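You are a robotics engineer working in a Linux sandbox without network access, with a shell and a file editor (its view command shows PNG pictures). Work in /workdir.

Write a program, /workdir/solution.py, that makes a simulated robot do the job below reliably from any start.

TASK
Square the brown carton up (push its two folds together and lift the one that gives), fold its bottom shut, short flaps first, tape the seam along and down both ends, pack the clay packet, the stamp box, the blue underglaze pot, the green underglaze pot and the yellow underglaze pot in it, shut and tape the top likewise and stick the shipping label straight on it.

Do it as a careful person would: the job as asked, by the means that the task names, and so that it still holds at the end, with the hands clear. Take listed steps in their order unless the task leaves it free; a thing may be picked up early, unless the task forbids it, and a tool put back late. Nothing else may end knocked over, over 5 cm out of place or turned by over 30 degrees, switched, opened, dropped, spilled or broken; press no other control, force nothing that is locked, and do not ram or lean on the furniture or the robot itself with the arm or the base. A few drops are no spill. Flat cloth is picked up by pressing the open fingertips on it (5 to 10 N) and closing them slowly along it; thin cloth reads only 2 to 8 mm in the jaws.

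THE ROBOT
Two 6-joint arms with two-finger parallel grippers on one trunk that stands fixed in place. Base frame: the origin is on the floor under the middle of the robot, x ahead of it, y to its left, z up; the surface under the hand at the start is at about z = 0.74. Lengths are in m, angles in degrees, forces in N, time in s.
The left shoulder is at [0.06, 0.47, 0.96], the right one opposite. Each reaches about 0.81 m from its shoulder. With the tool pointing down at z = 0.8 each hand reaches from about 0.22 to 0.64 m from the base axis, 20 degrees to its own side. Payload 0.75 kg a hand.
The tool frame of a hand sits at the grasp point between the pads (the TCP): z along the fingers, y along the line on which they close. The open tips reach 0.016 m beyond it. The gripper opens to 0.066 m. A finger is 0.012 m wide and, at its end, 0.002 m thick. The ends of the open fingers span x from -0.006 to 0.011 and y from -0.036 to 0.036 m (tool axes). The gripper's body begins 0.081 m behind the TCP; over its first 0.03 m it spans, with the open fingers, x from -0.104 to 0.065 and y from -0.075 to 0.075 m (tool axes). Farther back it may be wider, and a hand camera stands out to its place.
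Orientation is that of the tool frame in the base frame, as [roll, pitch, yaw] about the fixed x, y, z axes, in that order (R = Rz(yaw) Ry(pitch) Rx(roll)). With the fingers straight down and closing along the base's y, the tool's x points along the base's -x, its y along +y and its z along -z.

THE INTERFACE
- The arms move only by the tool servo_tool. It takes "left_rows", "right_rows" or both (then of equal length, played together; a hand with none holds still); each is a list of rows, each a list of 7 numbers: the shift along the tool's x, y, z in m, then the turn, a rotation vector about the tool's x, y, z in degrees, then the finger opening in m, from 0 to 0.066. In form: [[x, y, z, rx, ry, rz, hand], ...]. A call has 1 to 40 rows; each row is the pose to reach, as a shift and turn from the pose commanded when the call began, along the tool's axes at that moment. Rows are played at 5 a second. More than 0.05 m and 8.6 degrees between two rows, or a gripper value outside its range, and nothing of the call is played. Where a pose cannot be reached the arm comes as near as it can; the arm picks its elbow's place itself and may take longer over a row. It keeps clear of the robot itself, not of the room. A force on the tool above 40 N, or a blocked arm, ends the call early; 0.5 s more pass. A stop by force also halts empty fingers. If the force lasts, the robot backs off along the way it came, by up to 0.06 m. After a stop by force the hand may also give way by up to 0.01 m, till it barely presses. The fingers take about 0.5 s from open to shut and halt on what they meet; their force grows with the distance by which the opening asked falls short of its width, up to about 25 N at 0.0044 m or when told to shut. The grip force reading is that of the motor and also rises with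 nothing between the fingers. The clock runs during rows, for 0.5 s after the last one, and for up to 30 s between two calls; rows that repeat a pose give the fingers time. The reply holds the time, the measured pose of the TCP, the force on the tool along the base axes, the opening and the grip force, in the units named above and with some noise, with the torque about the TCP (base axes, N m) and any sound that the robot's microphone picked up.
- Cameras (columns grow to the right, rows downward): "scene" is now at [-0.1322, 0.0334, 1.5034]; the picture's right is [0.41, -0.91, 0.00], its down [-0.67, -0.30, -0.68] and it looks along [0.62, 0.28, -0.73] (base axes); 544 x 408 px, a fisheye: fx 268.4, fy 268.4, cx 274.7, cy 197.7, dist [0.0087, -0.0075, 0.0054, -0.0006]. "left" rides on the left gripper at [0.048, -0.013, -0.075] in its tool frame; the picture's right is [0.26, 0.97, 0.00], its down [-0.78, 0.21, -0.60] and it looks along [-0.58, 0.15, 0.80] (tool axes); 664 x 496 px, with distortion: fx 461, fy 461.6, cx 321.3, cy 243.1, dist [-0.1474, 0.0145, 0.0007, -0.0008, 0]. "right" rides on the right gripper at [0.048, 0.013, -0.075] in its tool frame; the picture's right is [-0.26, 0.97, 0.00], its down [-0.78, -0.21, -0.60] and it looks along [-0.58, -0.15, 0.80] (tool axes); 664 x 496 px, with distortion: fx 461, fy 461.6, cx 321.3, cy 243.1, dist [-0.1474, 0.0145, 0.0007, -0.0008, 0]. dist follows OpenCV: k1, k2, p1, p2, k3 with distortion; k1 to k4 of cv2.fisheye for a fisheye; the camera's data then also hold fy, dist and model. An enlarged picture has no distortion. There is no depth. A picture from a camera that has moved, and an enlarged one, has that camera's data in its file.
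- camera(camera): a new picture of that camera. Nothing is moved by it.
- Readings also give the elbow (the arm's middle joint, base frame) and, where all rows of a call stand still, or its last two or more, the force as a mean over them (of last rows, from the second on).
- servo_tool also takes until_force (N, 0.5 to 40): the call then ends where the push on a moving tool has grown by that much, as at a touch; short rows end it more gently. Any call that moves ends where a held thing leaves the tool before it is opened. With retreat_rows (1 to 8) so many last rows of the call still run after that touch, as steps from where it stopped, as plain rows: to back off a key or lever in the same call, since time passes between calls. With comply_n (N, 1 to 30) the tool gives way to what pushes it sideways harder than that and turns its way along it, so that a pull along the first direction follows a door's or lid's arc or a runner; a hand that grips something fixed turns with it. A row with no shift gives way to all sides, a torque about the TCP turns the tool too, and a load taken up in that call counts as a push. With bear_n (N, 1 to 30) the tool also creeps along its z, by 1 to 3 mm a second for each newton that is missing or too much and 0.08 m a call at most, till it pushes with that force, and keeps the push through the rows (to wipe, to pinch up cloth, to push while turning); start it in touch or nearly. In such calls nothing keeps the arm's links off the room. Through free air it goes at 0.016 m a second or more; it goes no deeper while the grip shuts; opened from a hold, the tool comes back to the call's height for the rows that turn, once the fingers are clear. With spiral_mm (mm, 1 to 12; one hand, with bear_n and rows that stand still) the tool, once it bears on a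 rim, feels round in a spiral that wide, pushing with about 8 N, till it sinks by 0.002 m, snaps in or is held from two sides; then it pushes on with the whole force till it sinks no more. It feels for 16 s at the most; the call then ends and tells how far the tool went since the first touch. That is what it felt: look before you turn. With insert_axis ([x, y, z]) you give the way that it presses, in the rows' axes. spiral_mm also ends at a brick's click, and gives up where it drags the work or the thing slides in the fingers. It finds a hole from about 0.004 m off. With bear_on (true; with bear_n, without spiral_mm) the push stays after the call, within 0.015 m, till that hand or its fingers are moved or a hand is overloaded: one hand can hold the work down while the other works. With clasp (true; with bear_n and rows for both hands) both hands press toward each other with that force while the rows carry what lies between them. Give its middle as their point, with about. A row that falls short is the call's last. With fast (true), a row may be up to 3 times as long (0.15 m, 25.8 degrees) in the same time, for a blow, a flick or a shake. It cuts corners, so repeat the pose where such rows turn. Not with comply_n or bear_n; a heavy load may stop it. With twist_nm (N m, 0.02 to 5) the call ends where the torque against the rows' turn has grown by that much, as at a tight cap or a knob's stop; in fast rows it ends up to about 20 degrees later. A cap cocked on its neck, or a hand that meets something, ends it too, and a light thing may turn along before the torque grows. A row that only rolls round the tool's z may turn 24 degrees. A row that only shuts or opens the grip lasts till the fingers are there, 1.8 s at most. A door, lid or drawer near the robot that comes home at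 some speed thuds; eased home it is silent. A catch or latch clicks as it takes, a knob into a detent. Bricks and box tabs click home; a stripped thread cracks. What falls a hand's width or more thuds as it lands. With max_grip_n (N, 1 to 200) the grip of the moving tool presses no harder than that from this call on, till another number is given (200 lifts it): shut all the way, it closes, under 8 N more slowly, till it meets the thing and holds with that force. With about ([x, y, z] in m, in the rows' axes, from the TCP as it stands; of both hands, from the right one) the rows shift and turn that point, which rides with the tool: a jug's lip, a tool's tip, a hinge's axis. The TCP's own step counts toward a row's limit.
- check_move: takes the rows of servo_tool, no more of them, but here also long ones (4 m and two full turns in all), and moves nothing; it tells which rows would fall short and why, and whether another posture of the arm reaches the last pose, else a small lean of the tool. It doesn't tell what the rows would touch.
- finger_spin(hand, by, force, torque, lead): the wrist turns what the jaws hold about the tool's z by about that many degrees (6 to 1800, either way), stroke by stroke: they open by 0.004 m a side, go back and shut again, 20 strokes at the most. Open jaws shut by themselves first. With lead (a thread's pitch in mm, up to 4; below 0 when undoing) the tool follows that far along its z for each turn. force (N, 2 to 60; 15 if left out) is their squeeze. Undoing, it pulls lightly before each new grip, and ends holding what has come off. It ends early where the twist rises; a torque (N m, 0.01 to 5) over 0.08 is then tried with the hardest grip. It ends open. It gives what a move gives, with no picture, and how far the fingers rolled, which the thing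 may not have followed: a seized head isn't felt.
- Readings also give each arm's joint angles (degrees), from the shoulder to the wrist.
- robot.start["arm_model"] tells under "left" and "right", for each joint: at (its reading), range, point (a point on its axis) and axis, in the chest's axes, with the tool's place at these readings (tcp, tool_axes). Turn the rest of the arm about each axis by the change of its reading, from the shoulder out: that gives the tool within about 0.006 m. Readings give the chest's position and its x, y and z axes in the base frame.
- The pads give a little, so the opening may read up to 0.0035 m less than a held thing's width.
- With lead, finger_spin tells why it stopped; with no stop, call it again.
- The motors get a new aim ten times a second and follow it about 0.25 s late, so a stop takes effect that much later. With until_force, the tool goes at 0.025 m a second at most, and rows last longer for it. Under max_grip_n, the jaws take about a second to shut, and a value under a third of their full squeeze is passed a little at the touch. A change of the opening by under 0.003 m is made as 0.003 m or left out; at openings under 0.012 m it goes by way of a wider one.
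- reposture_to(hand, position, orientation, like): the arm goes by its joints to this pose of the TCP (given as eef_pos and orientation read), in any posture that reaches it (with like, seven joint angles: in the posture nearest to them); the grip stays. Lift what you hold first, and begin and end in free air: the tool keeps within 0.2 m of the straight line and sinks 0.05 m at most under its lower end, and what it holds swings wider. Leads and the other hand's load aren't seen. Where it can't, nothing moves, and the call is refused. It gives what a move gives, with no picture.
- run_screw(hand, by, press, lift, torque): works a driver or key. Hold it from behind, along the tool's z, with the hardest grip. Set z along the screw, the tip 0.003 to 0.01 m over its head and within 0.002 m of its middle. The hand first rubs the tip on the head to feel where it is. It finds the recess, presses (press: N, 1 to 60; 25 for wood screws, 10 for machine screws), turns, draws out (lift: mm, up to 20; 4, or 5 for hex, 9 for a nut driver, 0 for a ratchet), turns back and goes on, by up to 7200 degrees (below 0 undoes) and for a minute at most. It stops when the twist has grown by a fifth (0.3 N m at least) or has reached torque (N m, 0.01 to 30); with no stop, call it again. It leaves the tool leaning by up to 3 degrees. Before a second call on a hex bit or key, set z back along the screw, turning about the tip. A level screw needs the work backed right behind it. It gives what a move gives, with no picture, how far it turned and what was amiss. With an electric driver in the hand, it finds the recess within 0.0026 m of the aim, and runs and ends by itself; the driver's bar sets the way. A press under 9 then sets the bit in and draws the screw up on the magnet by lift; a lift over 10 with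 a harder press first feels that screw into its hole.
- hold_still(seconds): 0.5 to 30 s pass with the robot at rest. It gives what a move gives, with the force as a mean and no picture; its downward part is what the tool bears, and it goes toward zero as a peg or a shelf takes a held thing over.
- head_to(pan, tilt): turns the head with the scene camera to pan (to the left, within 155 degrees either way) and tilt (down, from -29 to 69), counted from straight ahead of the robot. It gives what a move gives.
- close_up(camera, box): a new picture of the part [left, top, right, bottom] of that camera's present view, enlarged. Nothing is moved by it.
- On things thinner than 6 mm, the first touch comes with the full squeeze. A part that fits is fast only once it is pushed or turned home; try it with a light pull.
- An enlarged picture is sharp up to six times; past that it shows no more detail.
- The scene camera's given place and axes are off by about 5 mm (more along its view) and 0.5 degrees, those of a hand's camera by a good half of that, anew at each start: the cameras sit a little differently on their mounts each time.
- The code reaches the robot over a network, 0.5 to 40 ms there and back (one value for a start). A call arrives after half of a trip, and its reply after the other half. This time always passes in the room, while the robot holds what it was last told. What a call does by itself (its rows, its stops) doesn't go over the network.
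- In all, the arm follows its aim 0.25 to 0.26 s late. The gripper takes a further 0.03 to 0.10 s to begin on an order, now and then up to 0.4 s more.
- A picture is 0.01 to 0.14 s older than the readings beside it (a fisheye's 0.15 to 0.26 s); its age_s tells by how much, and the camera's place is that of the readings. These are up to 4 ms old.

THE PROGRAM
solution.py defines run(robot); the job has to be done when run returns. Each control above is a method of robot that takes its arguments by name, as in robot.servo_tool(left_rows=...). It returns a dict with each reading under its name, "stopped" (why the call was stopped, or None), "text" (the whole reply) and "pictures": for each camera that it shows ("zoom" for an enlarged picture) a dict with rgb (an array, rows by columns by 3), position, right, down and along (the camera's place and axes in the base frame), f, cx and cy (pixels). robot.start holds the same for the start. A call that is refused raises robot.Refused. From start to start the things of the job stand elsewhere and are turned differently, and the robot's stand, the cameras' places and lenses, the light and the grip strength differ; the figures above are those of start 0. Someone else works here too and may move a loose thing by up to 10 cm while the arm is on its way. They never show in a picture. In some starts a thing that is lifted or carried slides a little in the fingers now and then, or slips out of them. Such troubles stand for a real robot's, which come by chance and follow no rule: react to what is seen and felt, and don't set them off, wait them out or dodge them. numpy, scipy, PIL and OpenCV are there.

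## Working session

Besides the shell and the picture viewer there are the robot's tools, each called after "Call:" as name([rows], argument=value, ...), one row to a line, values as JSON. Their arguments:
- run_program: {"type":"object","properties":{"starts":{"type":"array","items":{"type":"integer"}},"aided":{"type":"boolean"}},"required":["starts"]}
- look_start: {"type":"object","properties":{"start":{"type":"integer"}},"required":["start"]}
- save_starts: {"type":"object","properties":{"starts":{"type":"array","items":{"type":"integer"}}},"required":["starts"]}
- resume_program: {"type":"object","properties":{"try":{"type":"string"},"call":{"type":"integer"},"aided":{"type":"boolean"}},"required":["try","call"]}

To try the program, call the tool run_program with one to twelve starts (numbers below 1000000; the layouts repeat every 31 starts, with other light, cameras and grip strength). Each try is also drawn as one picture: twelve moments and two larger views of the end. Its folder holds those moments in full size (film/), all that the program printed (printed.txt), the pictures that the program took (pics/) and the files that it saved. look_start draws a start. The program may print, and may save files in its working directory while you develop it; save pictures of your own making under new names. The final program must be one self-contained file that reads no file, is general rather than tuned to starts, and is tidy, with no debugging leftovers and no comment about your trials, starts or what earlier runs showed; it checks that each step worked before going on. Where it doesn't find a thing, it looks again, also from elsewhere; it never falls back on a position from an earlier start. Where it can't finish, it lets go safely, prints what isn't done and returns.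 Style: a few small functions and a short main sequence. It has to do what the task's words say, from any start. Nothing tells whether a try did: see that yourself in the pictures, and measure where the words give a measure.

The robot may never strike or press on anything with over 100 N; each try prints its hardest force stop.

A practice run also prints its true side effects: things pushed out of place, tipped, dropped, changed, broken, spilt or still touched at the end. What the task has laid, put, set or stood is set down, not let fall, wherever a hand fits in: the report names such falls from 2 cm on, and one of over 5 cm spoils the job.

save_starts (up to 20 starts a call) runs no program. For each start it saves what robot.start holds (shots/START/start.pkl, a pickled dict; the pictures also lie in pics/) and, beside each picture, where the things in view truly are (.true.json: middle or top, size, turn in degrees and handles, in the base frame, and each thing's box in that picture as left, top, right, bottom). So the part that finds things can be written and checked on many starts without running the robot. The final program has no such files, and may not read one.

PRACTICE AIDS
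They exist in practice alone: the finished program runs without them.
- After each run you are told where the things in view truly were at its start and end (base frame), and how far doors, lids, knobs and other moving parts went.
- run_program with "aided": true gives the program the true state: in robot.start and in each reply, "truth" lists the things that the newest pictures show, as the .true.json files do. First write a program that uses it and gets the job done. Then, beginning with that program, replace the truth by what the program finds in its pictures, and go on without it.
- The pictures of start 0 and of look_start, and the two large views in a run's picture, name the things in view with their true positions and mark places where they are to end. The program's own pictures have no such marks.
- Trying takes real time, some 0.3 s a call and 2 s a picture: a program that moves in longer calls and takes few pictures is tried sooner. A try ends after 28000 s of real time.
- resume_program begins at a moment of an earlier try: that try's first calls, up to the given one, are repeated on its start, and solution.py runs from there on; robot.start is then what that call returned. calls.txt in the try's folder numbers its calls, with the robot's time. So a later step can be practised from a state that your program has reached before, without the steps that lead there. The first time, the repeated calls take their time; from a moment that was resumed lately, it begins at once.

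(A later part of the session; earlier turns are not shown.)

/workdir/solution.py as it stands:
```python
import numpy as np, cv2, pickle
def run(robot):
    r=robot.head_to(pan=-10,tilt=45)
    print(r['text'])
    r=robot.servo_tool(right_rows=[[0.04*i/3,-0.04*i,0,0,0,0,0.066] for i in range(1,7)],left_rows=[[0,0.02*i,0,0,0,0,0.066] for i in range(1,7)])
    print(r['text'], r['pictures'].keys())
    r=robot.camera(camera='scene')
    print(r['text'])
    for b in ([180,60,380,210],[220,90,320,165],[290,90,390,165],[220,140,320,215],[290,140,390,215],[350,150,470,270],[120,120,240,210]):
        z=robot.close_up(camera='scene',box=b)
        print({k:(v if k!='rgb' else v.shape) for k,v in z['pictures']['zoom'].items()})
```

```bash
cd /workdir; ls -R runs/003_start0; cat runs/003_start0/calls.txt; head -50 runs/003_start0/printed.txt
```

```text
runs/003_start0:
calls.txt
film
film.png
pics
printed.txt
solution.py

runs/003_start0/film:
00_0s.png
01_0s.png
02_0s.png
03_3s.png
04_3s.png
05_3s.png
06_3s.png
07_3s.png
08_3s.png
09_4s.png
10_4s.png
11_4s.png

runs/003_start0/pics:
000_left.json
000_left.png
000_right.json
000_right.png
000_scene.json
000_scene.png
003_scene.json
003_scene.png
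004_zoom.json
004_zoom.png
005_zoom.json
005_zoom.png
006_zoom.json
006_zoom.png
007_zoom.json
007_zoom.png
008_zoom.json
008_zoom.png
009_zoom.json
009_zoom.png
010_zoom.json
010_zoom.png
1 1.4 s head_to
2 3.2 s servo_tool
3 3.2 s camera
4 3.2 s close_up
5 3.3 s close_up
6 3.3 s close_up
7 3.4 s close_up
8 3.4 s close_up
9 3.4 s close_up
10 3.5 s close_up
t: 1.4
left_eef_pos: [0.4491, 0.2686, 0.982]
left_orientation: [179.4, -1.1, 179.9]
left_contact_force: [0.6, 0.0, 0.4]
left_torque: [-0.04, 0.05, -0.07]
left_width: 0.0659
left_finger_force: 0.1
left_joint angles: [27.4, 17.3, 0.0, 81.6, 0.0, 82.4, 27.2]
left_elbow: [0.1898, 0.4028, 1.229]
right_eef_pos: [0.337, -0.1044, 1.0205]
right_orientation: [-179.0, -0.8, -179.7]
right_contact_force: [1.4, 0.3, 0.0]
right_torque: [-0.08, 0.01, -0.02]
right_width: 0.0659
right_finger_force: 0.1
right_joint angles: [52.8, 21.0, 0.0, 68.7, 0.1, 91.6, 52.5]
right_elbow: [0.159, -0.3398, 1.2191]
chest position: [0.0001, 0.0002, 0.9602]
chest axes: [[1.0, 0.0, 0.0], [0.0, 1.0, 0.0], [0.0, 0.0, 1.0]]
head pan, tilt: [-10.0, 45.1]
t: 3.2
left_eef_pos: [0.4507, 0.3873, 0.9801]
left_orientation: [179.6, -1.6, -179.9]
left_contact_force: [5.8, -1.6, 0.4]
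left_torque: [0.0, 0.02, 0.05]
left_width: 0.0659
left_finger_force: 0.1
left_joint angles: [12.0, 10.3, 0.0, 92.2, -0.1, 79.2, 12.0]
left_elbow: [0.1702, 0.447, 1.245]
right_eef_pos: [0.2601, -0.3414, 1.0256]
right_orientation: [-179.8, -0.5, -179.8]
right_contact_force: [3.7, 2.2, 1.3]
right_torque: [0.0, -0.07, -0.04]
right_width: 0.0659
right_finger_force: 0.1
right_joint angles: [32.7, -22.2, 0.0, 118.9, 0.1, 83.9, 32.4]
right_elbow: [0.0109, -0.501, 1.2599]
left joints allow a turn about the tool's z of: [180.0, -160.0]
right joints allow a turn about the tool's z of: [140.0, -200.0]
chest position: [0.0001, 0.0002, 0.9602]
chest axes: [[1.0, 0.0, 0.0], [0.0, 1.0, 0.0], [0.0, 0.0, 1.0]]
head pan, tilt: [-10.0, 45.1] dict_keys([])
taken
{'position': array([-0.1245, -0.0146,  1.5064]), 'right': array([-0.1745, -0.9847,  0.    ]), 'down': array([-0.6972,  0.1236, -0.7062]), 'along': array([ 0.6953, -0.1232, -0.708 ]), 'f': 631.7, 'cx': 255.8, 'cy': 444.9, 'age_s': 0.248, 'rgb': (544, 544, 3)}
{'position': array([-0.1245, -0.0146,  1.5064]), 'right': array([-0.1745, -0.9847,  0.    ]), 'down': array([-0.6972,  0.1236, -0.7062]), 'along': array([ 0.6953, -0.1232, -0.708 ]), 'f': 1365.2, 'cx': 297.8, 'cy': 648.6, 'age_s': 0.245, 'rgb': (544, 544, 3)}
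{'position': array([-0.1245, -0.0146,  1.5064]), 'right': array([-0.1745, -0.9847,  0.    ]), 'down': array([-0.6972,  0.1236, -0.7062]), 'along': array([ 0.6953, -0.1232, -0.708 ]), 'f': 1271.2, 'cx': -73.3, 'cy': 638.0, 'age_s': 0.228, 'rgb': (544, 544, 3)}
{'position': array([-0.1245, -0.0146,  1.5064]), 'right': array([-0.1745, -0.9847,  0.    ]), 'down': array([-0.6972,  0.1236, -0.7062]), 'along': array([ 0.6953, -0.1232, -0.708 ]), 'f': 1422.1, 'cx': 297.9, 'cy': 382.8, 'age_s': 0.225, 'rgb': (544, 544, 3)}
{'position': array([-0.1245, -0.0146,  1.5064]), 'right': array([-0.1745, -0.9847,  0.    ]), 'down': array([-0.6972,  0.1236, -0.7062]), 'along': array([ 0.6953, -0.1232, -0.708 ]), 'f': 1332.9, 'cx': -76.2, 'cy': 381.3, 'age_s': 0.251, 'rgb': (544, 544, 3)}
{'position': array([-0.1245, -0.0146,  1.5064]), 'right': array([-0.1745, -0.9847,  0.    ]), 'down': array([-0.6972,  0.1236, -0.7062]), 'along': array([ 0.6953, -0.1232, -0.708 ]), 'f': 867.7, 'cx': -250.0, 'cy': 220.0, 'age_s': 0.248, 'rgb': (544, 544, 3)}
{'position': array([-0.1245, -0.0146,  1.5064]), 'right': array([-0.1745, -0.9847,  0.    ]), 'down': array([-0.6972,  0.1236, -0.7062]), 'along': array([ 0.6953, -0.1232, -0.708 ]), 'f': 1007.4, 'cx': 674.7, 'cy': 415.1, 'age_s': 0.222, 'rgb': (544, 544, 3)}
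```

View /workdir/runs/003_start0/film.png

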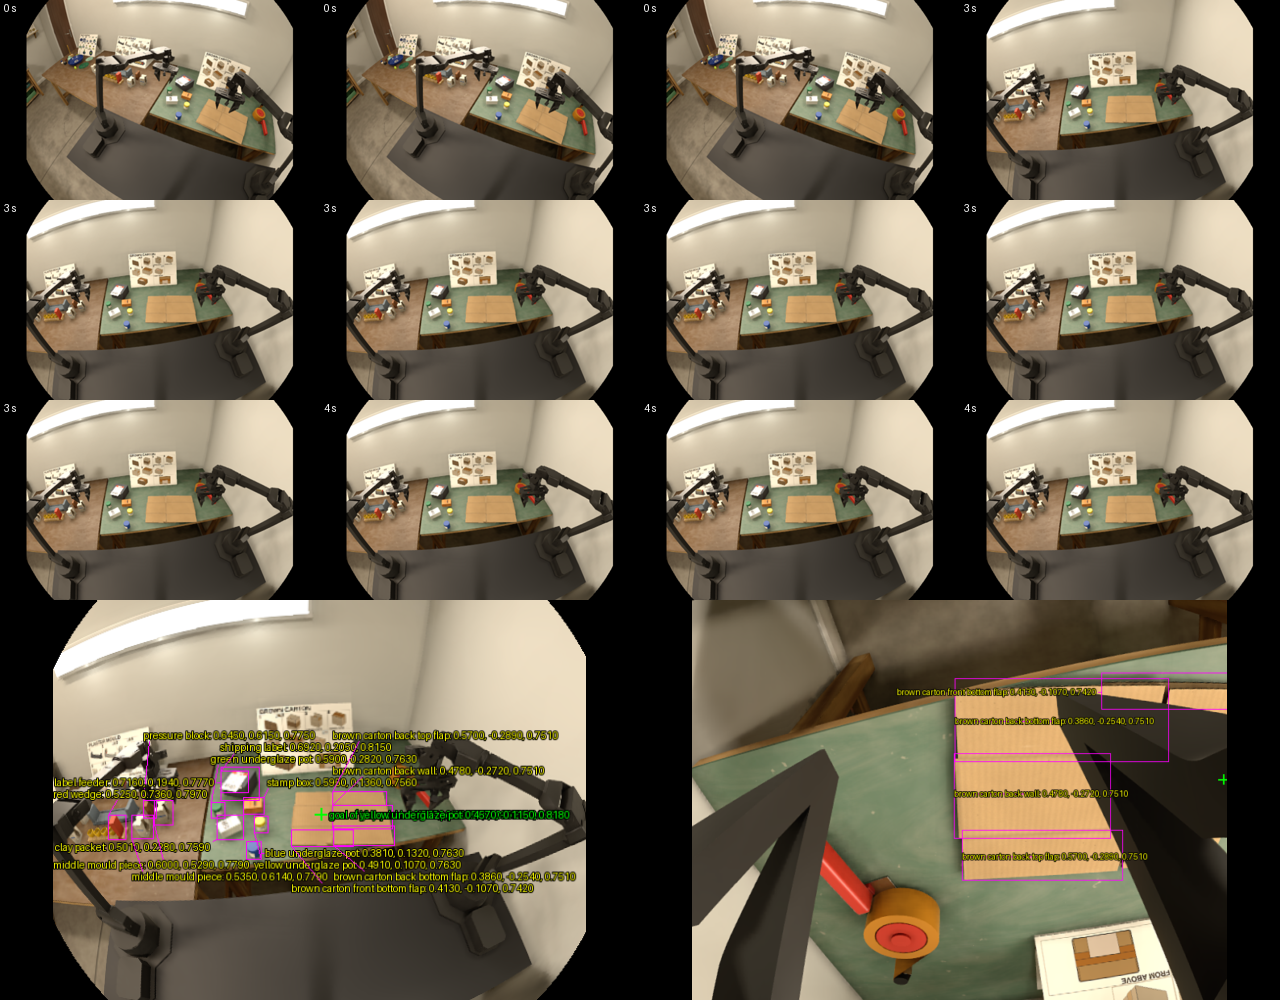

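```bash
cd /workdir; python3 -c "
import cv2,numpy as np
ims=[cv2.imread(f'runs/003_start0/pics/{i:03d}_zoom.png') for i in (4,5,6,7,8,10)]
cv2.imwrite('tmp/a.png',np.vstack([np.hstack(ims[:3]),np.hstack(ims[3:])]))
"; grep -l leaflet shots/*/pics/*.true.json | head -3; python3 -c "
import json,glob
for f in glob.glob('shots/*/pics/*.true.json'):
    for t in json.load(open(f))['things']:
        if t['name']=='leaflet': print(f,t)
" | head
```

```text
shots/20/pics/000_left.true.json
shots/20/pics/000_right.true.json
shots/20/pics/000_scene.true.json
shots/20/pics/000_scene.true.json {'name': 'leaflet', 'centre': [0.713, -0.191, 0.873], 'size': [0.42, 0.193, 0.265], 'yaw': -91.0, 'tilt': 0, 'foot_top_z': [0.74, 1.005], 'box': [235, 108, 346, 191]}
shots/20/pics/000_right.true.json {'name': 'leaflet', 'centre': [0.713, -0.191, 0.873], 'size': [0.42, 0.193, 0.265], 'yaw': -91.0, 'tilt': 0, 'foot_top_z': [0.74, 1.005], 'box': [244, 257, 663, 531]}
shots/20/pics/000_left.true.json {'name': 'leaflet', 'centre': [0.713, -0.191, 0.873], 'size': [0.42, 0.193, 0.265], 'yaw': -91.0, 'tilt': 0, 'foot_top_z': [0.74, 1.005], 'box': [-45, 261, 190, 528]}
```

View /workdir/tmp/a.png

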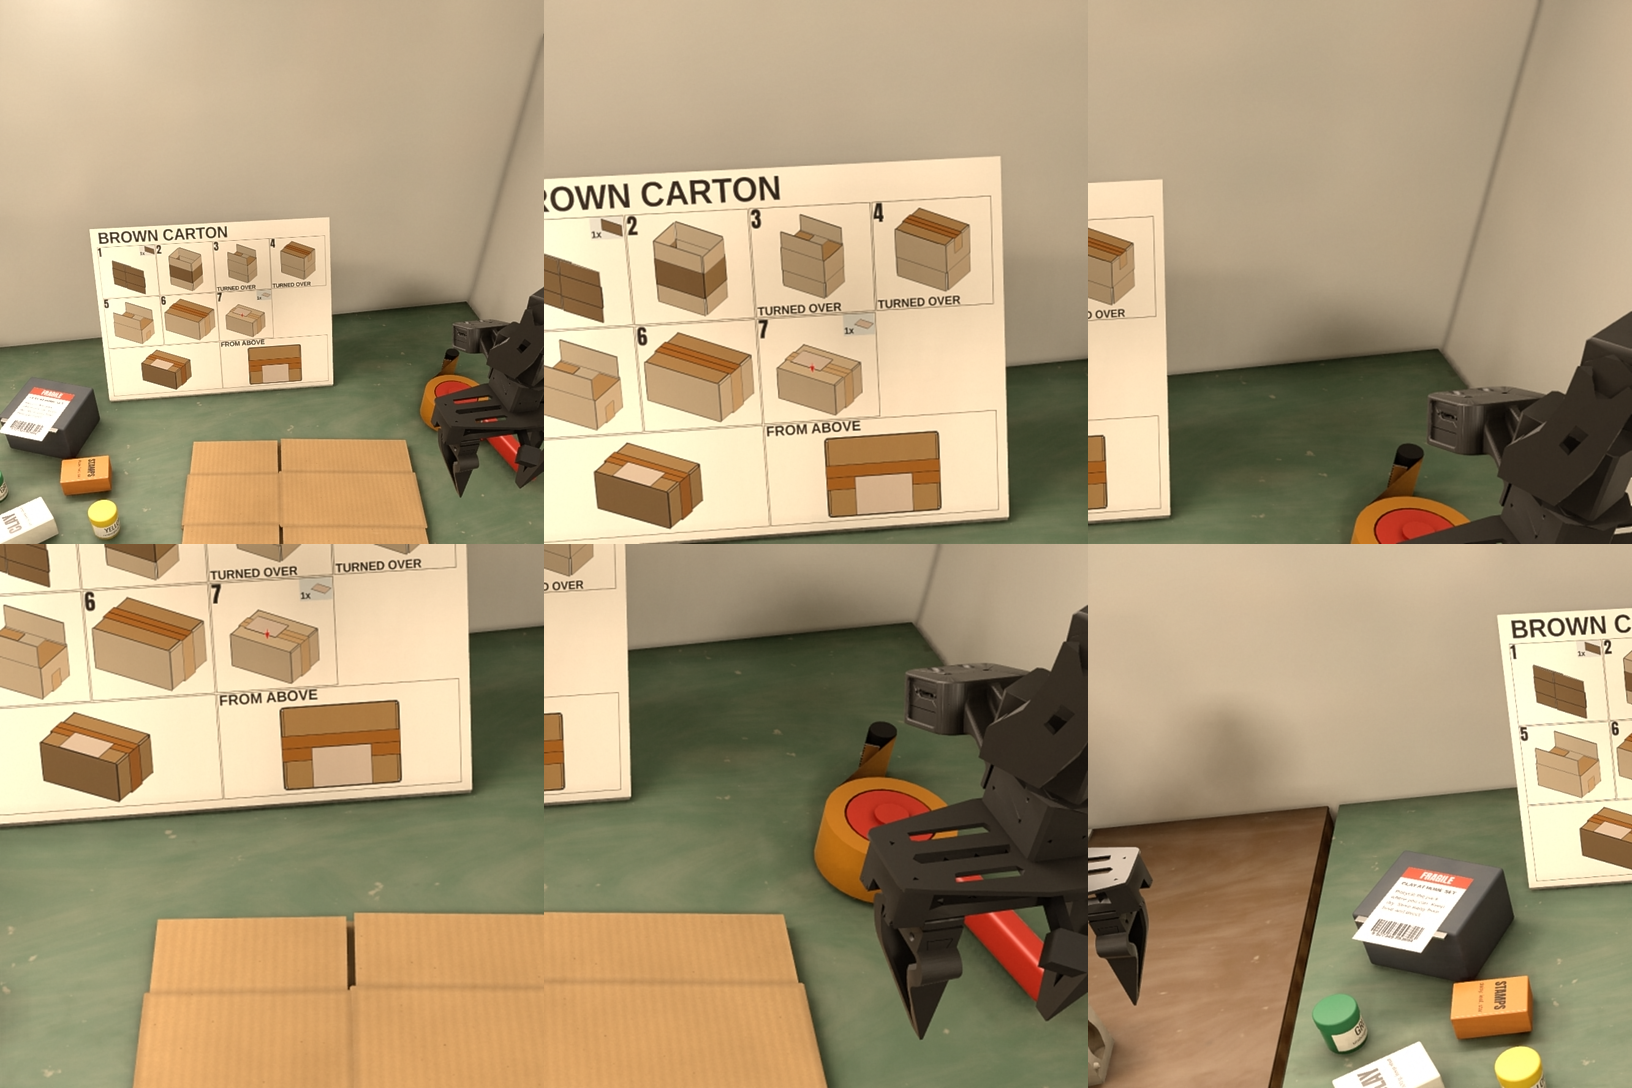

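```bash
mkdir -p /workdir/dev && cd /workdir
cat > dev/lib.py <<'EOF'
import numpy as np, cv2, pickle, json
from scipy.spatial.transform import Rotation as Rot
np.set_printoptions(precision=4, suppress=True, linewidth=200)
TABLE = 0.74
X, Y, Z = np.eye(3)
def vec(*a): return np.array(a, float)
def unit(v): return np.asarray(v, float) / np.linalg.norm(v)
def rot(axis, deg): return Rot.from_rotvec(unit(axis) * np.radians(deg)).as_matrix()
def frame(z, y=None, x=None):
    z = unit(z)
    if y is not None:
        y = unit(y - np.dot(y, z) * z); x = np.cross(y, z)
    else:
        x = unit(x - np.dot(x, z) * z); y = np.cross(z, x)
    return np.column_stack([x, y, z])
DOWN = frame(-Z, Y)
def rpy(R): return Rot.from_matrix(R).as_euler('xyz', degrees=True)
def rv(R): return Rot.from_matrix(R).as_rotvec(degrees=True)

def rays(pic, px):
    px = np.asarray(px, float).reshape(-1, 1, 2)
    K = np.array([[pic['f'], 0, pic['cx']], [0, pic.get('fy', pic['f']), pic['cy']], [0, 0, 1]])
    if pic.get('model') == 'fisheye': n = cv2.fisheye.undistortPoints(px, K, np.array(pic['dist'], float))
    else: n = cv2.undistortPoints(px, K, np.array(pic.get('dist', np.zeros(5)), float))
    n = n.reshape(-1, 2)
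    return n[:, :1] * np.array(pic['right']) + n[:, 1:] * np.array(pic['down']) + np.array(pic['along'])
def onplane(pic, px, z):
    d = rays(pic, px); o = np.array(pic['position'])
    return o + d * ((z - o[2]) / d[:, 2:])
def project(pic, pts):
    q = (np.asarray(pts, float).reshape(-1, 3) - pic['position']) @ np.array([pic['right'], pic['down'], pic['along']]).T
    K = np.array([[pic['f'], 0, pic['cx']], [0, pic.get('fy', pic['f']), pic['cy']], [0, 0, 1]])
    if pic.get('model') == 'fisheye':
        return cv2.fisheye.distortPoints((q[:, :2] / q[:, 2:]).reshape(-1, 1, 2), K, np.array(pic['dist'], float)).reshape(-1, 2)
    return cv2.projectPoints(q, np.zeros(3), np.zeros(3), K, np.array(pic.get('dist', np.zeros(5)), float))[0].reshape(-1, 2)

class Arm:
    def __init__(s, side, reply):
        s.side = side; s.read(reply); s.cp, s.cR = s.p.copy(), s.R.copy(); s.grip = min(0.066, s.width)
    def read(s, r):
        k = s.side + '_'
        if k + 'eef_pos' not in r: return
        s.p = np.array(r[k + 'eef_pos']); s.R = Rot.from_euler('xyz', r[k + 'orientation'], degrees=True).as_matrix()
        s.f = np.array(r[k + 'contact_force']); s.tq = np.array(r[k + 'torque']); s.width = r[k + 'width']; s.q = np.array(r[k + 'joint angles']); s.ff = r[k + 'finger_force']
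    def __str__(s):
        return f"{s.side[0].upper()} p{s.p} e{np.round((s.p-s.cp)*1000,1)} r{np.round(rv(s.R@s.cR.T),1)} f{s.f} w{s.width:.4f} q{np.round(s.q[[0,1,3,4,5,6]])}"

class Bot:
    def __init__(s, robot):
        s.r = robot; s.last = robot.start; s.n = 0
        s.L, s.R = Arm('left', robot.start), Arm('right', robot.start)
        s.scene = robot.start['pictures'].get('scene'); s.shots = []
    def call(s, name, **kw):
        r = getattr(s.r, name)(**kw); s.n += 1; s.last = r
        s.L.read(r); s.R.read(r)
        return r
    def rep(s, a, p, R, like=None):
        kw = {} if like is None else dict(like=list(map(float, like)))
        r = s.call('reposture_to', hand=a.side, position=list(map(float, p)), orientation=list(map(float, rpy(R))), **kw)
        a.cp, a.cR = np.array(p, float), R.copy()
        print(s.n, 'rep', a, r['stopped'] or '')
    def move(s, L=None, R=None, v=0.15, w=35, quiet=False, **kw):
        """L, R: lists of waypoints (p, R, grip); None keeps. Both lists are synchronised waypoint by waypoint."""
        arms = [(a, wp if isinstance(wp, list) else [wp]) for a, wp in ((s.L, L), (s.R, R)) if wp is not None]
        n = max(len(wp) for _, wp in arms)
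        cur = {a.side: (a.cp, a.cR, a.grip) for a, _ in arms}; tr = {a.side: [] for a, _ in arms}
        for i in range(n):
            nxt = {}; k = 1
            for a, wp in arms:
                t = (tuple(wp[min(i, len(wp) - 1)]) + (None, None))[:3]; c = cur[a.side]
                nxt[a.side] = t = tuple(c[j] if t[j] is None else t[j] for j in range(3))
                k = max(k, int(np.ceil(max(np.linalg.norm(t[0] - c[0]) / (v * .2), np.linalg.norm(rv(t[1] @ c[1].T)) / (w * .2)) - 1e-6)))
            for a, _ in arms:
                c, t = cur[a.side], nxt[a.side]; d = rv(t[1] @ c[1].T)
                for j in range(1, k + 1):
                    tr[a.side].append((c[0] + (t[0] - c[0]) * j / k, Rot.from_rotvec(d * j / k, degrees=True).as_matrix() @ c[1], t[2]))
            cur = nxt
        N = len(tr[arms[0][0].side])
        for i in range(0, N, 40):
            args = {}
            for a, _ in arms:
                args[a.side + '_rows'] = [[*map(float, a.cR.T @ (p - a.cp)), *map(float, rv(a.cR.T @ Rm)), float(g)] for p, Rm, g in tr[a.side][i:i + 40]]
            off = {a.side: (a.cp - a.p, a.cR @ a.R.T) for a, _ in arms}
            r = s.call('servo_tool', **args, **kw)
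            for a, _ in arms:
                a.cp, a.cR, a.grip = tr[a.side][i:i + 40][-1]
                if r['stopped']: a.cp, a.cR = a.p + off[a.side][0], off[a.side][1] @ a.R
            if not quiet or r['stopped']:
                for a, _ in arms: print(s.n, f"t{r['t']}", a, r['stopped'] or '')
            extra = [l for l in r['text'].split('\n') if not l.startswith(('t:', 'left', 'right', 'chest', 'head'))]
            if extra: print('   ', extra)
            if r['stopped']: break
        return r
    def pic(s, cam):
        p = s.call('camera', camera=cam)['pictures'][cam]
        if cam == 'scene': s.scene = p
        return p
    def zoom(s, c, half=0.2):
        if s.scene is None: s.pic('scene')
        u = project(s.scene, c)[0]; h = half / np.linalg.norm(c - s.scene['position']) * s.scene['f']
        return s.call('close_up', camera='scene', box=[int(max(0, u[0] - h)), int(max(0, u[1] - h)), int(min(543, u[0] + h)), int(min(407, u[1] + h))])['pictures']['zoom']
    def head(s, pan, tilt):
        s.call('head_to', pan=pan, tilt=tilt); s.pic('scene')
    def truth(s):
        t = s.last.get('truth') or []
        if isinstance(t, dict): t = t['things']
        return {x['name']: x for x in t}
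    def angles(s):
        T = s.truth()
        print('   T', {k.replace('brown carton ', ''): t['now'] for k, t in T.items() if 'now' in t}, [(k, t.get('centre', t.get('top')), t.get('yaw'), t.get('tilt')) for k, t in T.items() if k in ('brown carton', 'brown carton inside')])
EOF
cat > dev/b.sh <<'EOF'
#!/bin/bash
cd /workdir; cat dev/lib.py dev/$1.py > solution.py; python3 -m py_compile solution.py
EOF
chmod +x dev/b.sh
cat > dev/m.py <<'EOF'
#!/usr/bin/env python3
# montage: m.py RUN [cols] [size] [filter...]  -> tmp/m.png
import sys,glob,cv2,numpy as np,os
run=sys.argv[1]
d=sorted(glob.glob(f'/workdir/runs/{run}*'),key=os.path.getmtime)[-1] if run!='-' else sorted(glob.glob('/workdir/runs/*'),key=os.path.getmtime)[-1]
cols=int(sys.argv[2]) if len(sys.argv)>2 else 3
S=int(sys.argv[3]) if len(sys.argv)>3 else 500
fs=[f for f in sorted(glob.glob(d+'/pics/*.png')) if not os.path.basename(f).startswith('000')]
fl=sys.argv[4:]
def ok(f):
    b=os.path.basename(f); n=int(b.split('_')[0])
    if not fl: return 'scene' not in b
    nums=[x for x in fl if x[0].isdigit()]; cams=[x for x in fl if not x[0].isdigit()]
    a=not nums or any((int(x.split('-')[0])<=n<=int(x.split('-')[-1])) for x in nums)
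    return a and (any(c in b for c in cams) if cams else True)
ims=[]
for f in fs:
    if not ok(f): continue
    i=cv2.imread(f); k=S/max(i.shape[:2]); i=cv2.resize(i,None,fx=k,fy=k,interpolation=cv2.INTER_AREA if k<1 else cv2.INTER_CUBIC)
    cv2.putText(i,os.path.basename(f)[:-4],(4,16),0,0.55,(0,255,255),2); ims.append(i)
H=max(i.shape[0] for i in ims)
ims=[np.pad(i,((0,H-i.shape[0]),(0,S-i.shape[1]),(0,0))) for i in ims]
while len(ims)%cols: ims.append(ims[0]*0)
cv2.imwrite('/workdir/tmp/m.png',np.vstack([np.hstack(ims[r:r+cols]) for r in range(0,len(ims),cols)]))
print(d,len(ims))
EOF
chmod +x dev/m.py
cat > dev/e1.py <<'EOF'
def lookat(b,a,target,dirn,dist,up):
    # hand camera looks at the target along dirn
    s=-1 if a.side=='left' else 1
    along=vec(-0.58,-0.15*s,0.80); down=vec(-0.78,-0.21*s,-0.6); Ct=frame(along,down); cpos=vec(0.048,0.013*s,-0.075)
    Cw=frame(dirn,-np.asarray(up,float)); R=Cw@Ct.T
    return target-unit(dirn)*dist-R@cpos,R
def run(robot):
    b=Bot(robot); b.head(-25,45)
    b.rep(b.R,vec(.3,-.15,1.05),DOWN)
    b.rep(b.L,vec(.35,.35,1.05),DOWN)
    G=vec(0.55,-0.52,0.77)
    b.zoom(G,0.17)
    for d,up in (((0.1,0,-1),-X),((0.6,0,-1),-X),((0.2,-1,-0.8),-Z),((1,0,-.7),-Z),((0.3,1,-1),-Z)):
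        p,R=lookat(b,b.R,G,vec(*d),0.3,up)
        try: b.rep(b.R,p,R)
        except robot.Refused as e: print(e); continue
        b.pic('right')
    print(b.last['truth'])
EOF
python3 - <<'EOF'
import sys; sys.path.insert(0,'/workdir/dev')
from lib import *
s=pickle.load(open('/workdir/shots/0/start.pkl','rb'))
print(onplane(s['pictures']['scene'],[[712/1.5,348/1.5],[730/1.5,410/1.5],[716/1.5,318/1.5]],0.79))
print(onplane(s['pictures']['scene'],[[215/1.5,330/1.5],[480/1.5,430/1.5],[700/1.5,500/1.5]],0.833))
EOF
```

```text
[[ 0.6242 -0.4865  0.79  ]
 [ 0.4446 -0.5331  0.79  ]
 [ 0.7467 -0.5139  0.79  ]]
[[ 0.1559  0.6549  0.833 ]
 [ 0.1859  0.042   0.833 ]
 [ 0.1794 -0.4217  0.833 ]]
```

```bash
cd /workdir; sed -i 's/G=vec(0.55,-0.52,0.77)/G=vec(0.61,-0.50,0.77)/' dev/e1.py; dev/b.sh e1
```

```text
(no output)
```

Call:
run_program(starts=[0], aided=true)

```text
start 0: the program ran to its end; ended at 12 s after 14 calls; force stops 0; side effects: none; picture: runs/004_start0/film.png
truly, at the start (base frame, m): brown carton middle [0.505, -0.124, 0.742], turned -101.0 degrees; clay packet middle [0.501, 0.228, 0.759], turned 25.0 degrees; brown carton inside top [0.457, -0.115, 0.818], turned -101.0 degrees; stamp box middle [0.595, 0.136, 0.756], turned 179.0 degrees; blue underglaze pot middle [0.381, 0.132, 0.763], turned 164.0 degrees; green underglaze pot middle [0.59, 0.282, 0.763], turned 2.0 degrees; yellow underglaze pot middle [0.491, 0.107, 0.763], turned -40.0 degrees; shipping label middle [0.692, 0.205, 0.815], turned -115.0 degrees; brown carton left bottom flap middle [0.424, -0.073, 0.748], turned to 0.0 degrees (shut 90.0, open 0.0); brown carton front bottom flap middle [0.413, -0.107, 0.742], turned to 0.0 degrees (shut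 90.0, open 0.0); brown carton back bottom flap middle [0.386, -0.254, 0.751], turned to 0.0 degrees (shut 90.0, open 0.0); brown carton left wall middle [0.512, -0.09, 0.748], turned to 2.0 degrees (shut 90.0, open 0.0); brown carton back wall middle [0.478, -0.272, 0.751], turned to 178.0 degrees (shut 90.0, open 0.0); label feeder middle [0.716, 0.194, 0.777], turned -115.0 degrees; middle mould piece middle [0.6, 0.529, 0.779], turned -85.0 degrees; brown carton left top flap middle [0.6, -0.106, 0.748], turned to 0.0 degrees (shut 90.0, open 0.0)
truly, at the end (base frame, m): clay packet middle [0.501, 0.228, 0.759], turned 25.0 degrees; brown carton inside top [0.457, -0.115, 0.818], turned -101.0 degrees; stamp box middle [0.595, 0.136, 0.756], turned 179.0 degrees; blue underglaze pot middle [0.381, 0.132, 0.763], turned 164.0 degrees; green underglaze pot middle [0.59, 0.282, 0.763], turned 2.0 degrees; yellow underglaze pot middle [0.491, 0.107, 0.763], turned -40.0 degrees; shipping label middle [0.692, 0.205, 0.815], turned -115.0 degrees; red tape gun middle [0.608, -0.523, 0.769], turned 10.0 degrees; brown carton right top flap middle [0.56, -0.323, 0.744], turned to -0.0 degrees (shut 90.0, open 0.0); brown carton back top flap middle [0.57, -0.289, 0.751], turned to 0.0 degrees (shut 90.0, open 0.0); brown carton right wall middle [0.471, -0.306, 0.744], turned to 2.0 degrees (shut 90.0, open 0.0); brown carton back wall middle [0.478, -0.272, 0.751], turned to 178.0 degrees (shut 90.0, open 0.0); middle mould piece middle [0.6, 0.529, 0.779], turned -85.0 degrees; middle mould piece middle [0.535, 0.614, 0.779], turned -98.0 degrees; brown carton back bottom flap middle [0.386, -0.254, 0.751], turned to 0.0 degrees (shut 90.0, open 0.0)
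truly, parts that move: brown carton left bottom flap turns from 90 (shut) to 0 (open) degrees: 0 at the start, 0 to 0 on the way, 0 at the end; brown carton front bottom flap turns from 90 (shut) to 0 (open) degrees: 0 at the start, 0 to 0 on the way, 0 at the end; brown carton back bottom flap turns from 90 (shut) to 0 (open) degrees: 0 at the start, 0 to 0 on the way, 0 at the end; brown carton left wall turns from 90 (shut) to 0 (open) degrees: 2 at the start, 2 to 2 on the way, 2 at the end; brown carton back wall turns from 90 (shut) to 0 (open) degrees: 178 at the start, 178 to 178 on the way, 178 at the end; brown carton left top flap turns from 90 (shut) to 0 (open) degrees: 0 at the start, 0 to 0 on the way, 0 at the end; brown carton back top flap turns from 90 (shut) to 0 (open) degrees: 0 at the start, 0 to 0 on the way, 0 at the end; brown carton front top flap turns from 90 (shut) to 0 (open) degrees: 0 at the start, 0 to 0 on the way, 0 at the end
ntre': [0.501, 0.228, 0.759], 'size': [0.052, 0.085, 0.038], 'yaw': 25.0, 'tilt': 0, 'foot_top_z': [0.74, 0.778]}, {'name': 'brown carton inside', 'top': [0.457, -0.115, 0.818], 'size': [0.208, 0.138], 'yaw': -101.0}, {'name': 'stamp box', 'centre': [0.595, 0.136, 0.756], 'size': [0.05, 0.075, 0.032], 'yaw': 179.0, 'tilt': 0, 'foot_top_z': [0.74, 0.772]}, {'name': 'blue underglaze pot', 'centre': [0.381, 0.132, 0.763], 'size': [0.042, 0.042, 0.046], 'yaw': 164.0, 'tilt': 0, 'foot_top_z': [0.74, 0.786]}, {'name': 'green underglaze pot', 'centre': [0.59, 0.282, 0.763], 'size': [0.042, 0.042, 0.046], 'yaw': 2.0, 'tilt': 0, 'foot_top_z': [0.74, 0.786]}, {'name': 'yellow underglaze pot', 'centre': [0.491, 0.107, 0.763], 'size': [0.042, 0.042, 0.046], 'yaw': -40.0, 'tilt': 0, 'foot_top_z': [0.74, 0.786]}, {'name': 'shipping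 label', 'centre': [0.692, 0.205, 0.815], 'size': [0.076, 0.114, 0.0], 'yaw': -115.0, 'tilt': 0, 'foot_top_z': [0.814, 0.816]}, {'name': 'red tape gun', 'centre': [0.608, -0.523, 0.769], 'size': [0.307, 0.125, 0.058], 'yaw': 10.0, 'tilt': 0, 'foot_top_z': [0.74, 0.798], 'handles': [[0.519, -0.557, 0.769]]}, {'name': 'brown carton right top flap', 'centre': [0.56, -0.323, 0.744], 'handles': [[0.589, -0.328, 0.744]], 'moves': 'turns', 'axis': [-0.18, -0.98, 0.03], 'pivot': [0.522, -0.316, 0.744], 'now': -0.0, 'shut_open': [90.0, 0.0]}, {'name': 'brown carton back top flap', 'centre': [0.57, -0.289, 0.751], 'handles': [[0.599, -0.294, 0.751]], 'moves': 'turns', 'axis': [0.18, 0.98, 0.0], 'pivot': [0.533, -0.282, 0.751], 'now': 0.0, 'shut_open': [90.0, 0.0]}, {'name': 'brown carton right wall', 'centre': [0.471, -0.306, 0.744], 'moves': 'turns', 'axis': [-0.98, 0.18, 0.0], 'pivot': [0.485, -0.233, 0.743], 'now': 2.0, 'shut_open': [90.0, 0.0]}, {'name': 'brown carton back wall', 'centre': [0.478, -0.272, 0.751], 'moves': 'turns', 'axis': [-0.98, 0.18, 0.0], 'pivot': [0.458, -0.38, 0.749], 'now': 178.0, 'shut_open': [90.0, 0.0]}, {'name': 'middle mould piece', 'centre': [0.6, 0.529, 0.779], 'size': [0.045, 0.056, 0.078], 'yaw': -85.0, 'tilt': 0, 'foot_top_z': [0.74, 0.818]}, {'name': 'middle mould piece', 'centre': [0.535, 0.614, 0.779], 'size': [0.045, 0.056, 0.078], 'yaw': -98.0, 'tilt': 0, 'foot_top_z': [0.74, 0.818]}, {'name': 'brown carton back bottom flap', 'centre': [0.386, -0.254, 0.751], 'handles': [[0.35, -0.284, 0.751]], 'moves': 'turns', 'axis': [-0.18, -0.98, 0.0], 'pivot': [0.423, -0.261, 0.751], 'now': 0.0, 'shut_open': [90.0, 0.0]}]
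```

```bash
cd /workdir; dev/m.py - 3 600
```

```text
/workdir/runs/004_start0 6
```

View /workdir/tmp/m.png

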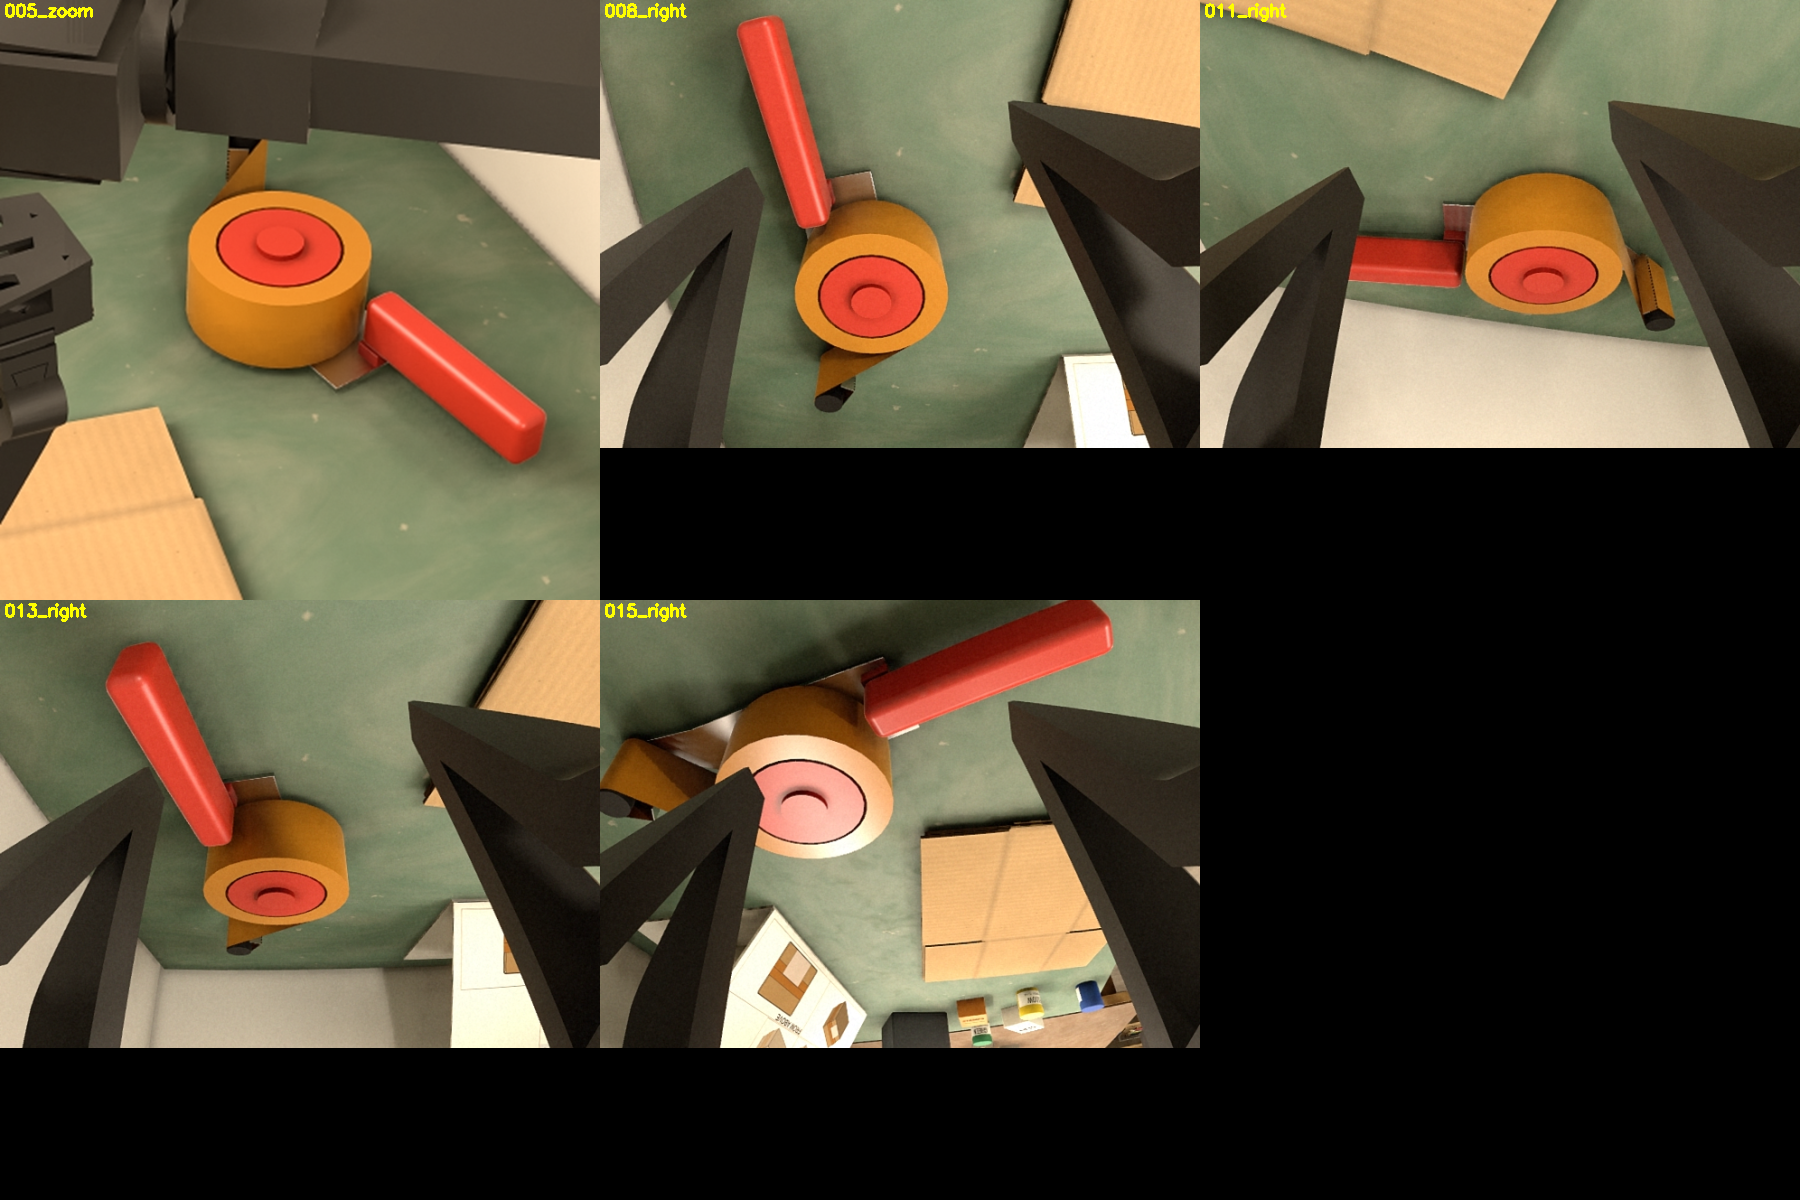

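```bash
cd /workdir; head -12 runs/004_start0/printed.txt | cut -c1-250; cat >> dev/lib.py <<'EOF'
def lookat(a,target,dirn,dist,up):
    s=-1 if a.side=='left' else 1
    along=vec(-0.58,-0.15*s,0.80); down=vec(-0.78,-0.21*s,-0.6); Ct=frame(along,down); cpos=vec(0.048,0.013*s,-0.075)
    Cw=frame(dirn,-np.asarray(up,float)); R=Cw@Ct.T
    return target-unit(dirn)*dist-R@cpos,R
EOF
cat > dev/e1.py <<'EOF'
def run(robot):
    b=Bot(robot); b.head(-25,45)
    b.rep(b.R,vec(.3,-.15,1.05),DOWN)
    G=vec(0.72,-0.51,0.77)
    for d,up,dist in (((0.0,0,-1),X,.2),((0.05,0,-1),-X,.2),((0.3,0,-1),-X,.2),((0.3,-1,-0.6),-Z,.22),((0.3,1,-0.8),-Z,.2),((-0.4,0,-1),X,.22),((-0.3,-0.6,-1),X,.22)):
        p,R=lookat(b.R,G,vec(*d),dist,up)
        try: b.rep(b.R,p,R)
        except robot.Refused as e: print(e); continue
        b.pic('right')
        b.call('close_up',camera='right',box=[200,100,460,360])
    b.rep(b.R,vec(.3,-.15,1.05),DOWN)
    b.rep(b.R,vec(.25,-.25,1.1),DOWN)
    b.zoom(vec(0.63,-0.51,0.77),0.17)
EOF
dev/b.sh e1
```

```text
3 rep R p[ 0.3024 -0.1494  1.0388] e[  2.4   0.6 -11.2] r[-1.1  0.9 -0.1] f[5.  4.5 1.4] w0.0659 q[53.  9. 82.  0. 90. 53.] 
4 rep L p[0.3514 0.3475 1.0432] e[ 1.4 -2.5 -6.8] r[ 0.4  0.9 -0.1] f[ 3.3 -2.   0.6] w0.0659 q[ 23.  -7. 102.  -0.  87.  23.] 
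it found no way there; nothing moved
6 rep R p[ 0.4927 -0.4989  0.9401] e[-4.8  1.7 -7.5] r[-0.1  1.4 -0.6] f[-5.7  0.7  0. ] w0.0659 q[ -4.  22.  83.  -1.  82. -18.] 
8 rep R p[ 0.5719 -0.3379  0.8859] e[-4.5 -3.  -9.8] r[-0.4  1.6  0.4] f[-7.8 -2.4 -0.8] w0.0659 q[ 20.  43.  59. -15.  82.  86.] 
10 rep R p[ 0.4326 -0.4982  0.8773] e[-2.3  2.4 -9. ] r[0.  1.6 0. ] f[ 4.6  1.1 -1.8] w0.0659 q[ -5.   4. 124.   2.  35. -21.] 
12 rep R p[ 0.5689 -0.6105  0.903 ] e[ 3.  38.5 -8.7] r[2.  2.3 1.6] f[-16.5  17.1   1.7] w0.0659 q[ -19.   41.   58.   10.   84. -110.] 
[{'name': 'clay packet', 'centre': [0.501, 0.228, 0.759], 'size': [0.052, 0.085, 0.038], 'yaw': 25.0, 'tilt': 0, 'foot_top_z': [0.74, 0.778]}, {'name': 'brown carton inside', 'top': [0.457, -0.115, 0.818], 'size': [0.208, 0.138], 'yaw': -101.0}, {'na
```

Call:
run_program(starts=[16])

```text
start 16: the program ran to its end; ended at 7 s after 15 calls; force stops 0; side effects: none; picture: runs/005_start16/film.png
truly, at the start (base frame, m): brown carton middle [0.425, -0.203, 0.742], turned -90.0 degrees; clay packet middle [0.43, 0.107, 0.759], turned -86.0 degrees; brown carton inside top [0.375, -0.203, 0.818], turned -90.0 degrees; stamp box middle [0.405, 0.03, 0.756], turned -80.0 degrees; blue underglaze pot middle [0.304, 0.032, 0.763], turned -177.0 degrees; green underglaze pot middle [0.509, 0.168, 0.763], turned -177.0 degrees; yellow underglaze pot middle [0.377, 0.204, 0.763], turned -97.0 degrees; shipping label middle [0.585, 0.042, 0.815], turned -90.0 degrees; brown carton left bottom flap middle [0.335, -0.168, 0.748], turned to 0.0 degrees (shut 90.0, open 0.0); brown carton left wall middle [0.425, -0.168, 0.748], turned to 2.0 degrees (shut 90.0, open 0.0); brown carton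 front bottom flap middle [0.331, -0.203, 0.742], turned to 0.0 degrees (shut 90.0, open 0.0); brown carton left top flap middle [0.515, -0.168, 0.748], turned to 0.0 degrees (shut 90.0, open 0.0); brown carton back bottom flap middle [0.331, -0.353, 0.751], turned to 0.0 degrees (shut 90.0, open 0.0); brown carton back wall middle [0.425, -0.353, 0.751], turned to 178.0 degrees (shut 90.0, open 0.0); brown carton front top flap middle [0.519, -0.203, 0.742], turned to 0.0 degrees (shut 90.0, open 0.0); label feeder middle [0.611, 0.042, 0.777], turned -90.0 degrees
truly, at the end (base frame, m): brown carton middle [0.425, -0.203, 0.742], turned -90.0 degrees; clay packet middle [0.43, 0.107, 0.759], turned -86.0 degrees; brown carton inside top [0.375, -0.203, 0.818], turned -90.0 degrees; stamp box middle [0.405, 0.03, 0.756], turned -80.0 degrees; blue underglaze pot middle [0.304, 0.032, 0.763], turned -177.0 degrees; green underglaze pot middle [0.509, 0.168, 0.763], turned -177.0 degrees; yellow underglaze pot middle [0.377, 0.204, 0.763], turned -97.0 degrees; shipping label middle [0.585, 0.042, 0.815], turned -90.0 degrees; label feeder middle [0.611, 0.042, 0.777], turned -90.0 degrees; middle mould piece middle [0.5, 0.428, 0.779], turned -85.0 degrees; brown carton front bottom flap middle [0.331, -0.203, 0.742], turned to 0.0 degrees (shut 90.0, open 0.0); brown carton left bottom flap middle [0.335, -0.168, 0.748], turned to 0.0 degrees (shut 90.0, open 0.0); brown carton back bottom flap middle [0.331, -0.353, 0.751], turned to 0.0 degrees (shut 90.0, open 0.0); brown carton left wall middle [0.425, -0.168, 0.748], turned to 2.0 degrees (shut 90.0, open 0.0); brown carton back wall middle [0.425, -0.353, 0.751], turned to 178.0 degrees (shut 90.0, open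 0.0); middle mould piece middle [0.435, 0.513, 0.779], turned -98.0 degrees
truly, parts that move: brown carton left bottom flap turns from 90 (shut) to 0 (open) degrees: 0 at the start, 0 to 0 on the way, 0 at the end; brown carton left wall turns from 90 (shut) to 0 (open) degrees: 2 at the start, 2 to 2 on the way, 2 at the end; brown carton front bottom flap turns from 90 (shut) to 0 (open) degrees: 0 at the start, 0 to 0 on the way, 0 at the end; brown carton left top flap turns from 90 (shut) to 0 (open) degrees: 0 at the start, 0 to 0 on the way, 0 at the end; brown carton back bottom flap turns from 90 (shut) to 0 (open) degrees: 0 at the start, 0 to 0 on the way, 0 at the end; brown carton back wall turns from 90 (shut) to 0 (open) degrees: 178 at the start, 178 to 178 on the way, 178 at the end; brown carton front top flap turns from 90 (shut) to 0 (open) degrees: 0 at the start, 0 to 0 on the way, 0 at the end; brown carton back top flap turns from 90 (shut) to 0 (open) degrees: 0 at the start, 0 to 0 on the way, 0 at the end
3 rep R p[ 0.301  -0.1505  1.0357] e[  1.   -0.5 -14.3] r[-1.7  1.5  0.4] f[ 1.8  1.6 -1.6] w0.0660 q[53. 10. 83.  0. 90. 52.] 
4 rep R p[ 0.7186 -0.5095  0.8645] e[ -6.5  -0.1 -15.7] r[-0.2  2.1  0.3] f[-9.3  0.   0.6] w0.0660 q[ -4.  47.  61.   5.  38. 158.] 
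it found no way there; nothing moved
it found no way there; nothing moved
it found no way there; nothing moved
it found no way there; nothing moved
it found no way there; nothing moved
it found no way there; nothing moved
7 rep R p[ 0.3027 -0.1485  1.0385] e[  2.7   1.5 -11.5] r[-1.2  0.9 -0.7] f[4.  4.7 0.9] w0.0660 q[53. 10. 82.  0. 90. 54.] 
8 rep R p[ 0.2507 -0.246   1.0949] e[ 0.7  4.  -5.1] r[-0.8  0.5 -0.1] f[2.3 3.1 1.2] w0.0660 q[ 50. -11.  96.  -0.  96.  50.]
```

```bash
cd /workdir; dev/m.py - 4 480; cut -c1-220 runs/005*/printed.txt
```

```text
/workdir/runs/005_start16 4
3 rep R p[ 0.301  -0.1505  1.0357] e[  1.   -0.5 -14.3] r[-1.7  1.5  0.4] f[ 1.8  1.6 -1.6] w0.0660 q[53. 10. 83.  0. 90. 52.] 
4 rep R p[ 0.7186 -0.5095  0.8645] e[ -6.5  -0.1 -15.7] r[-0.2  2.1  0.3] f[-9.3  0.   0.6] w0.0660 q[ -4.  47.  61.   5.  38. 158.] 
it found no way there; nothing moved
it found no way there; nothing moved
it found no way there; nothing moved
it found no way there; nothing moved
it found no way there; nothing moved
it found no way there; nothing moved
7 rep R p[ 0.3027 -0.1485  1.0385] e[  2.7   1.5 -11.5] r[-1.2  0.9 -0.7] f[4.  4.7 0.9] w0.0660 q[53. 10. 82.  0. 90. 54.] 
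8 rep R p[ 0.2507 -0.246   1.0949] e[ 0.7  4.  -5.1] r[-0.8  0.5 -0.1] f[2.3 3.1 1.2] w0.0660 q[ 50. -11.  96.  -0.  96.  50.] 
```

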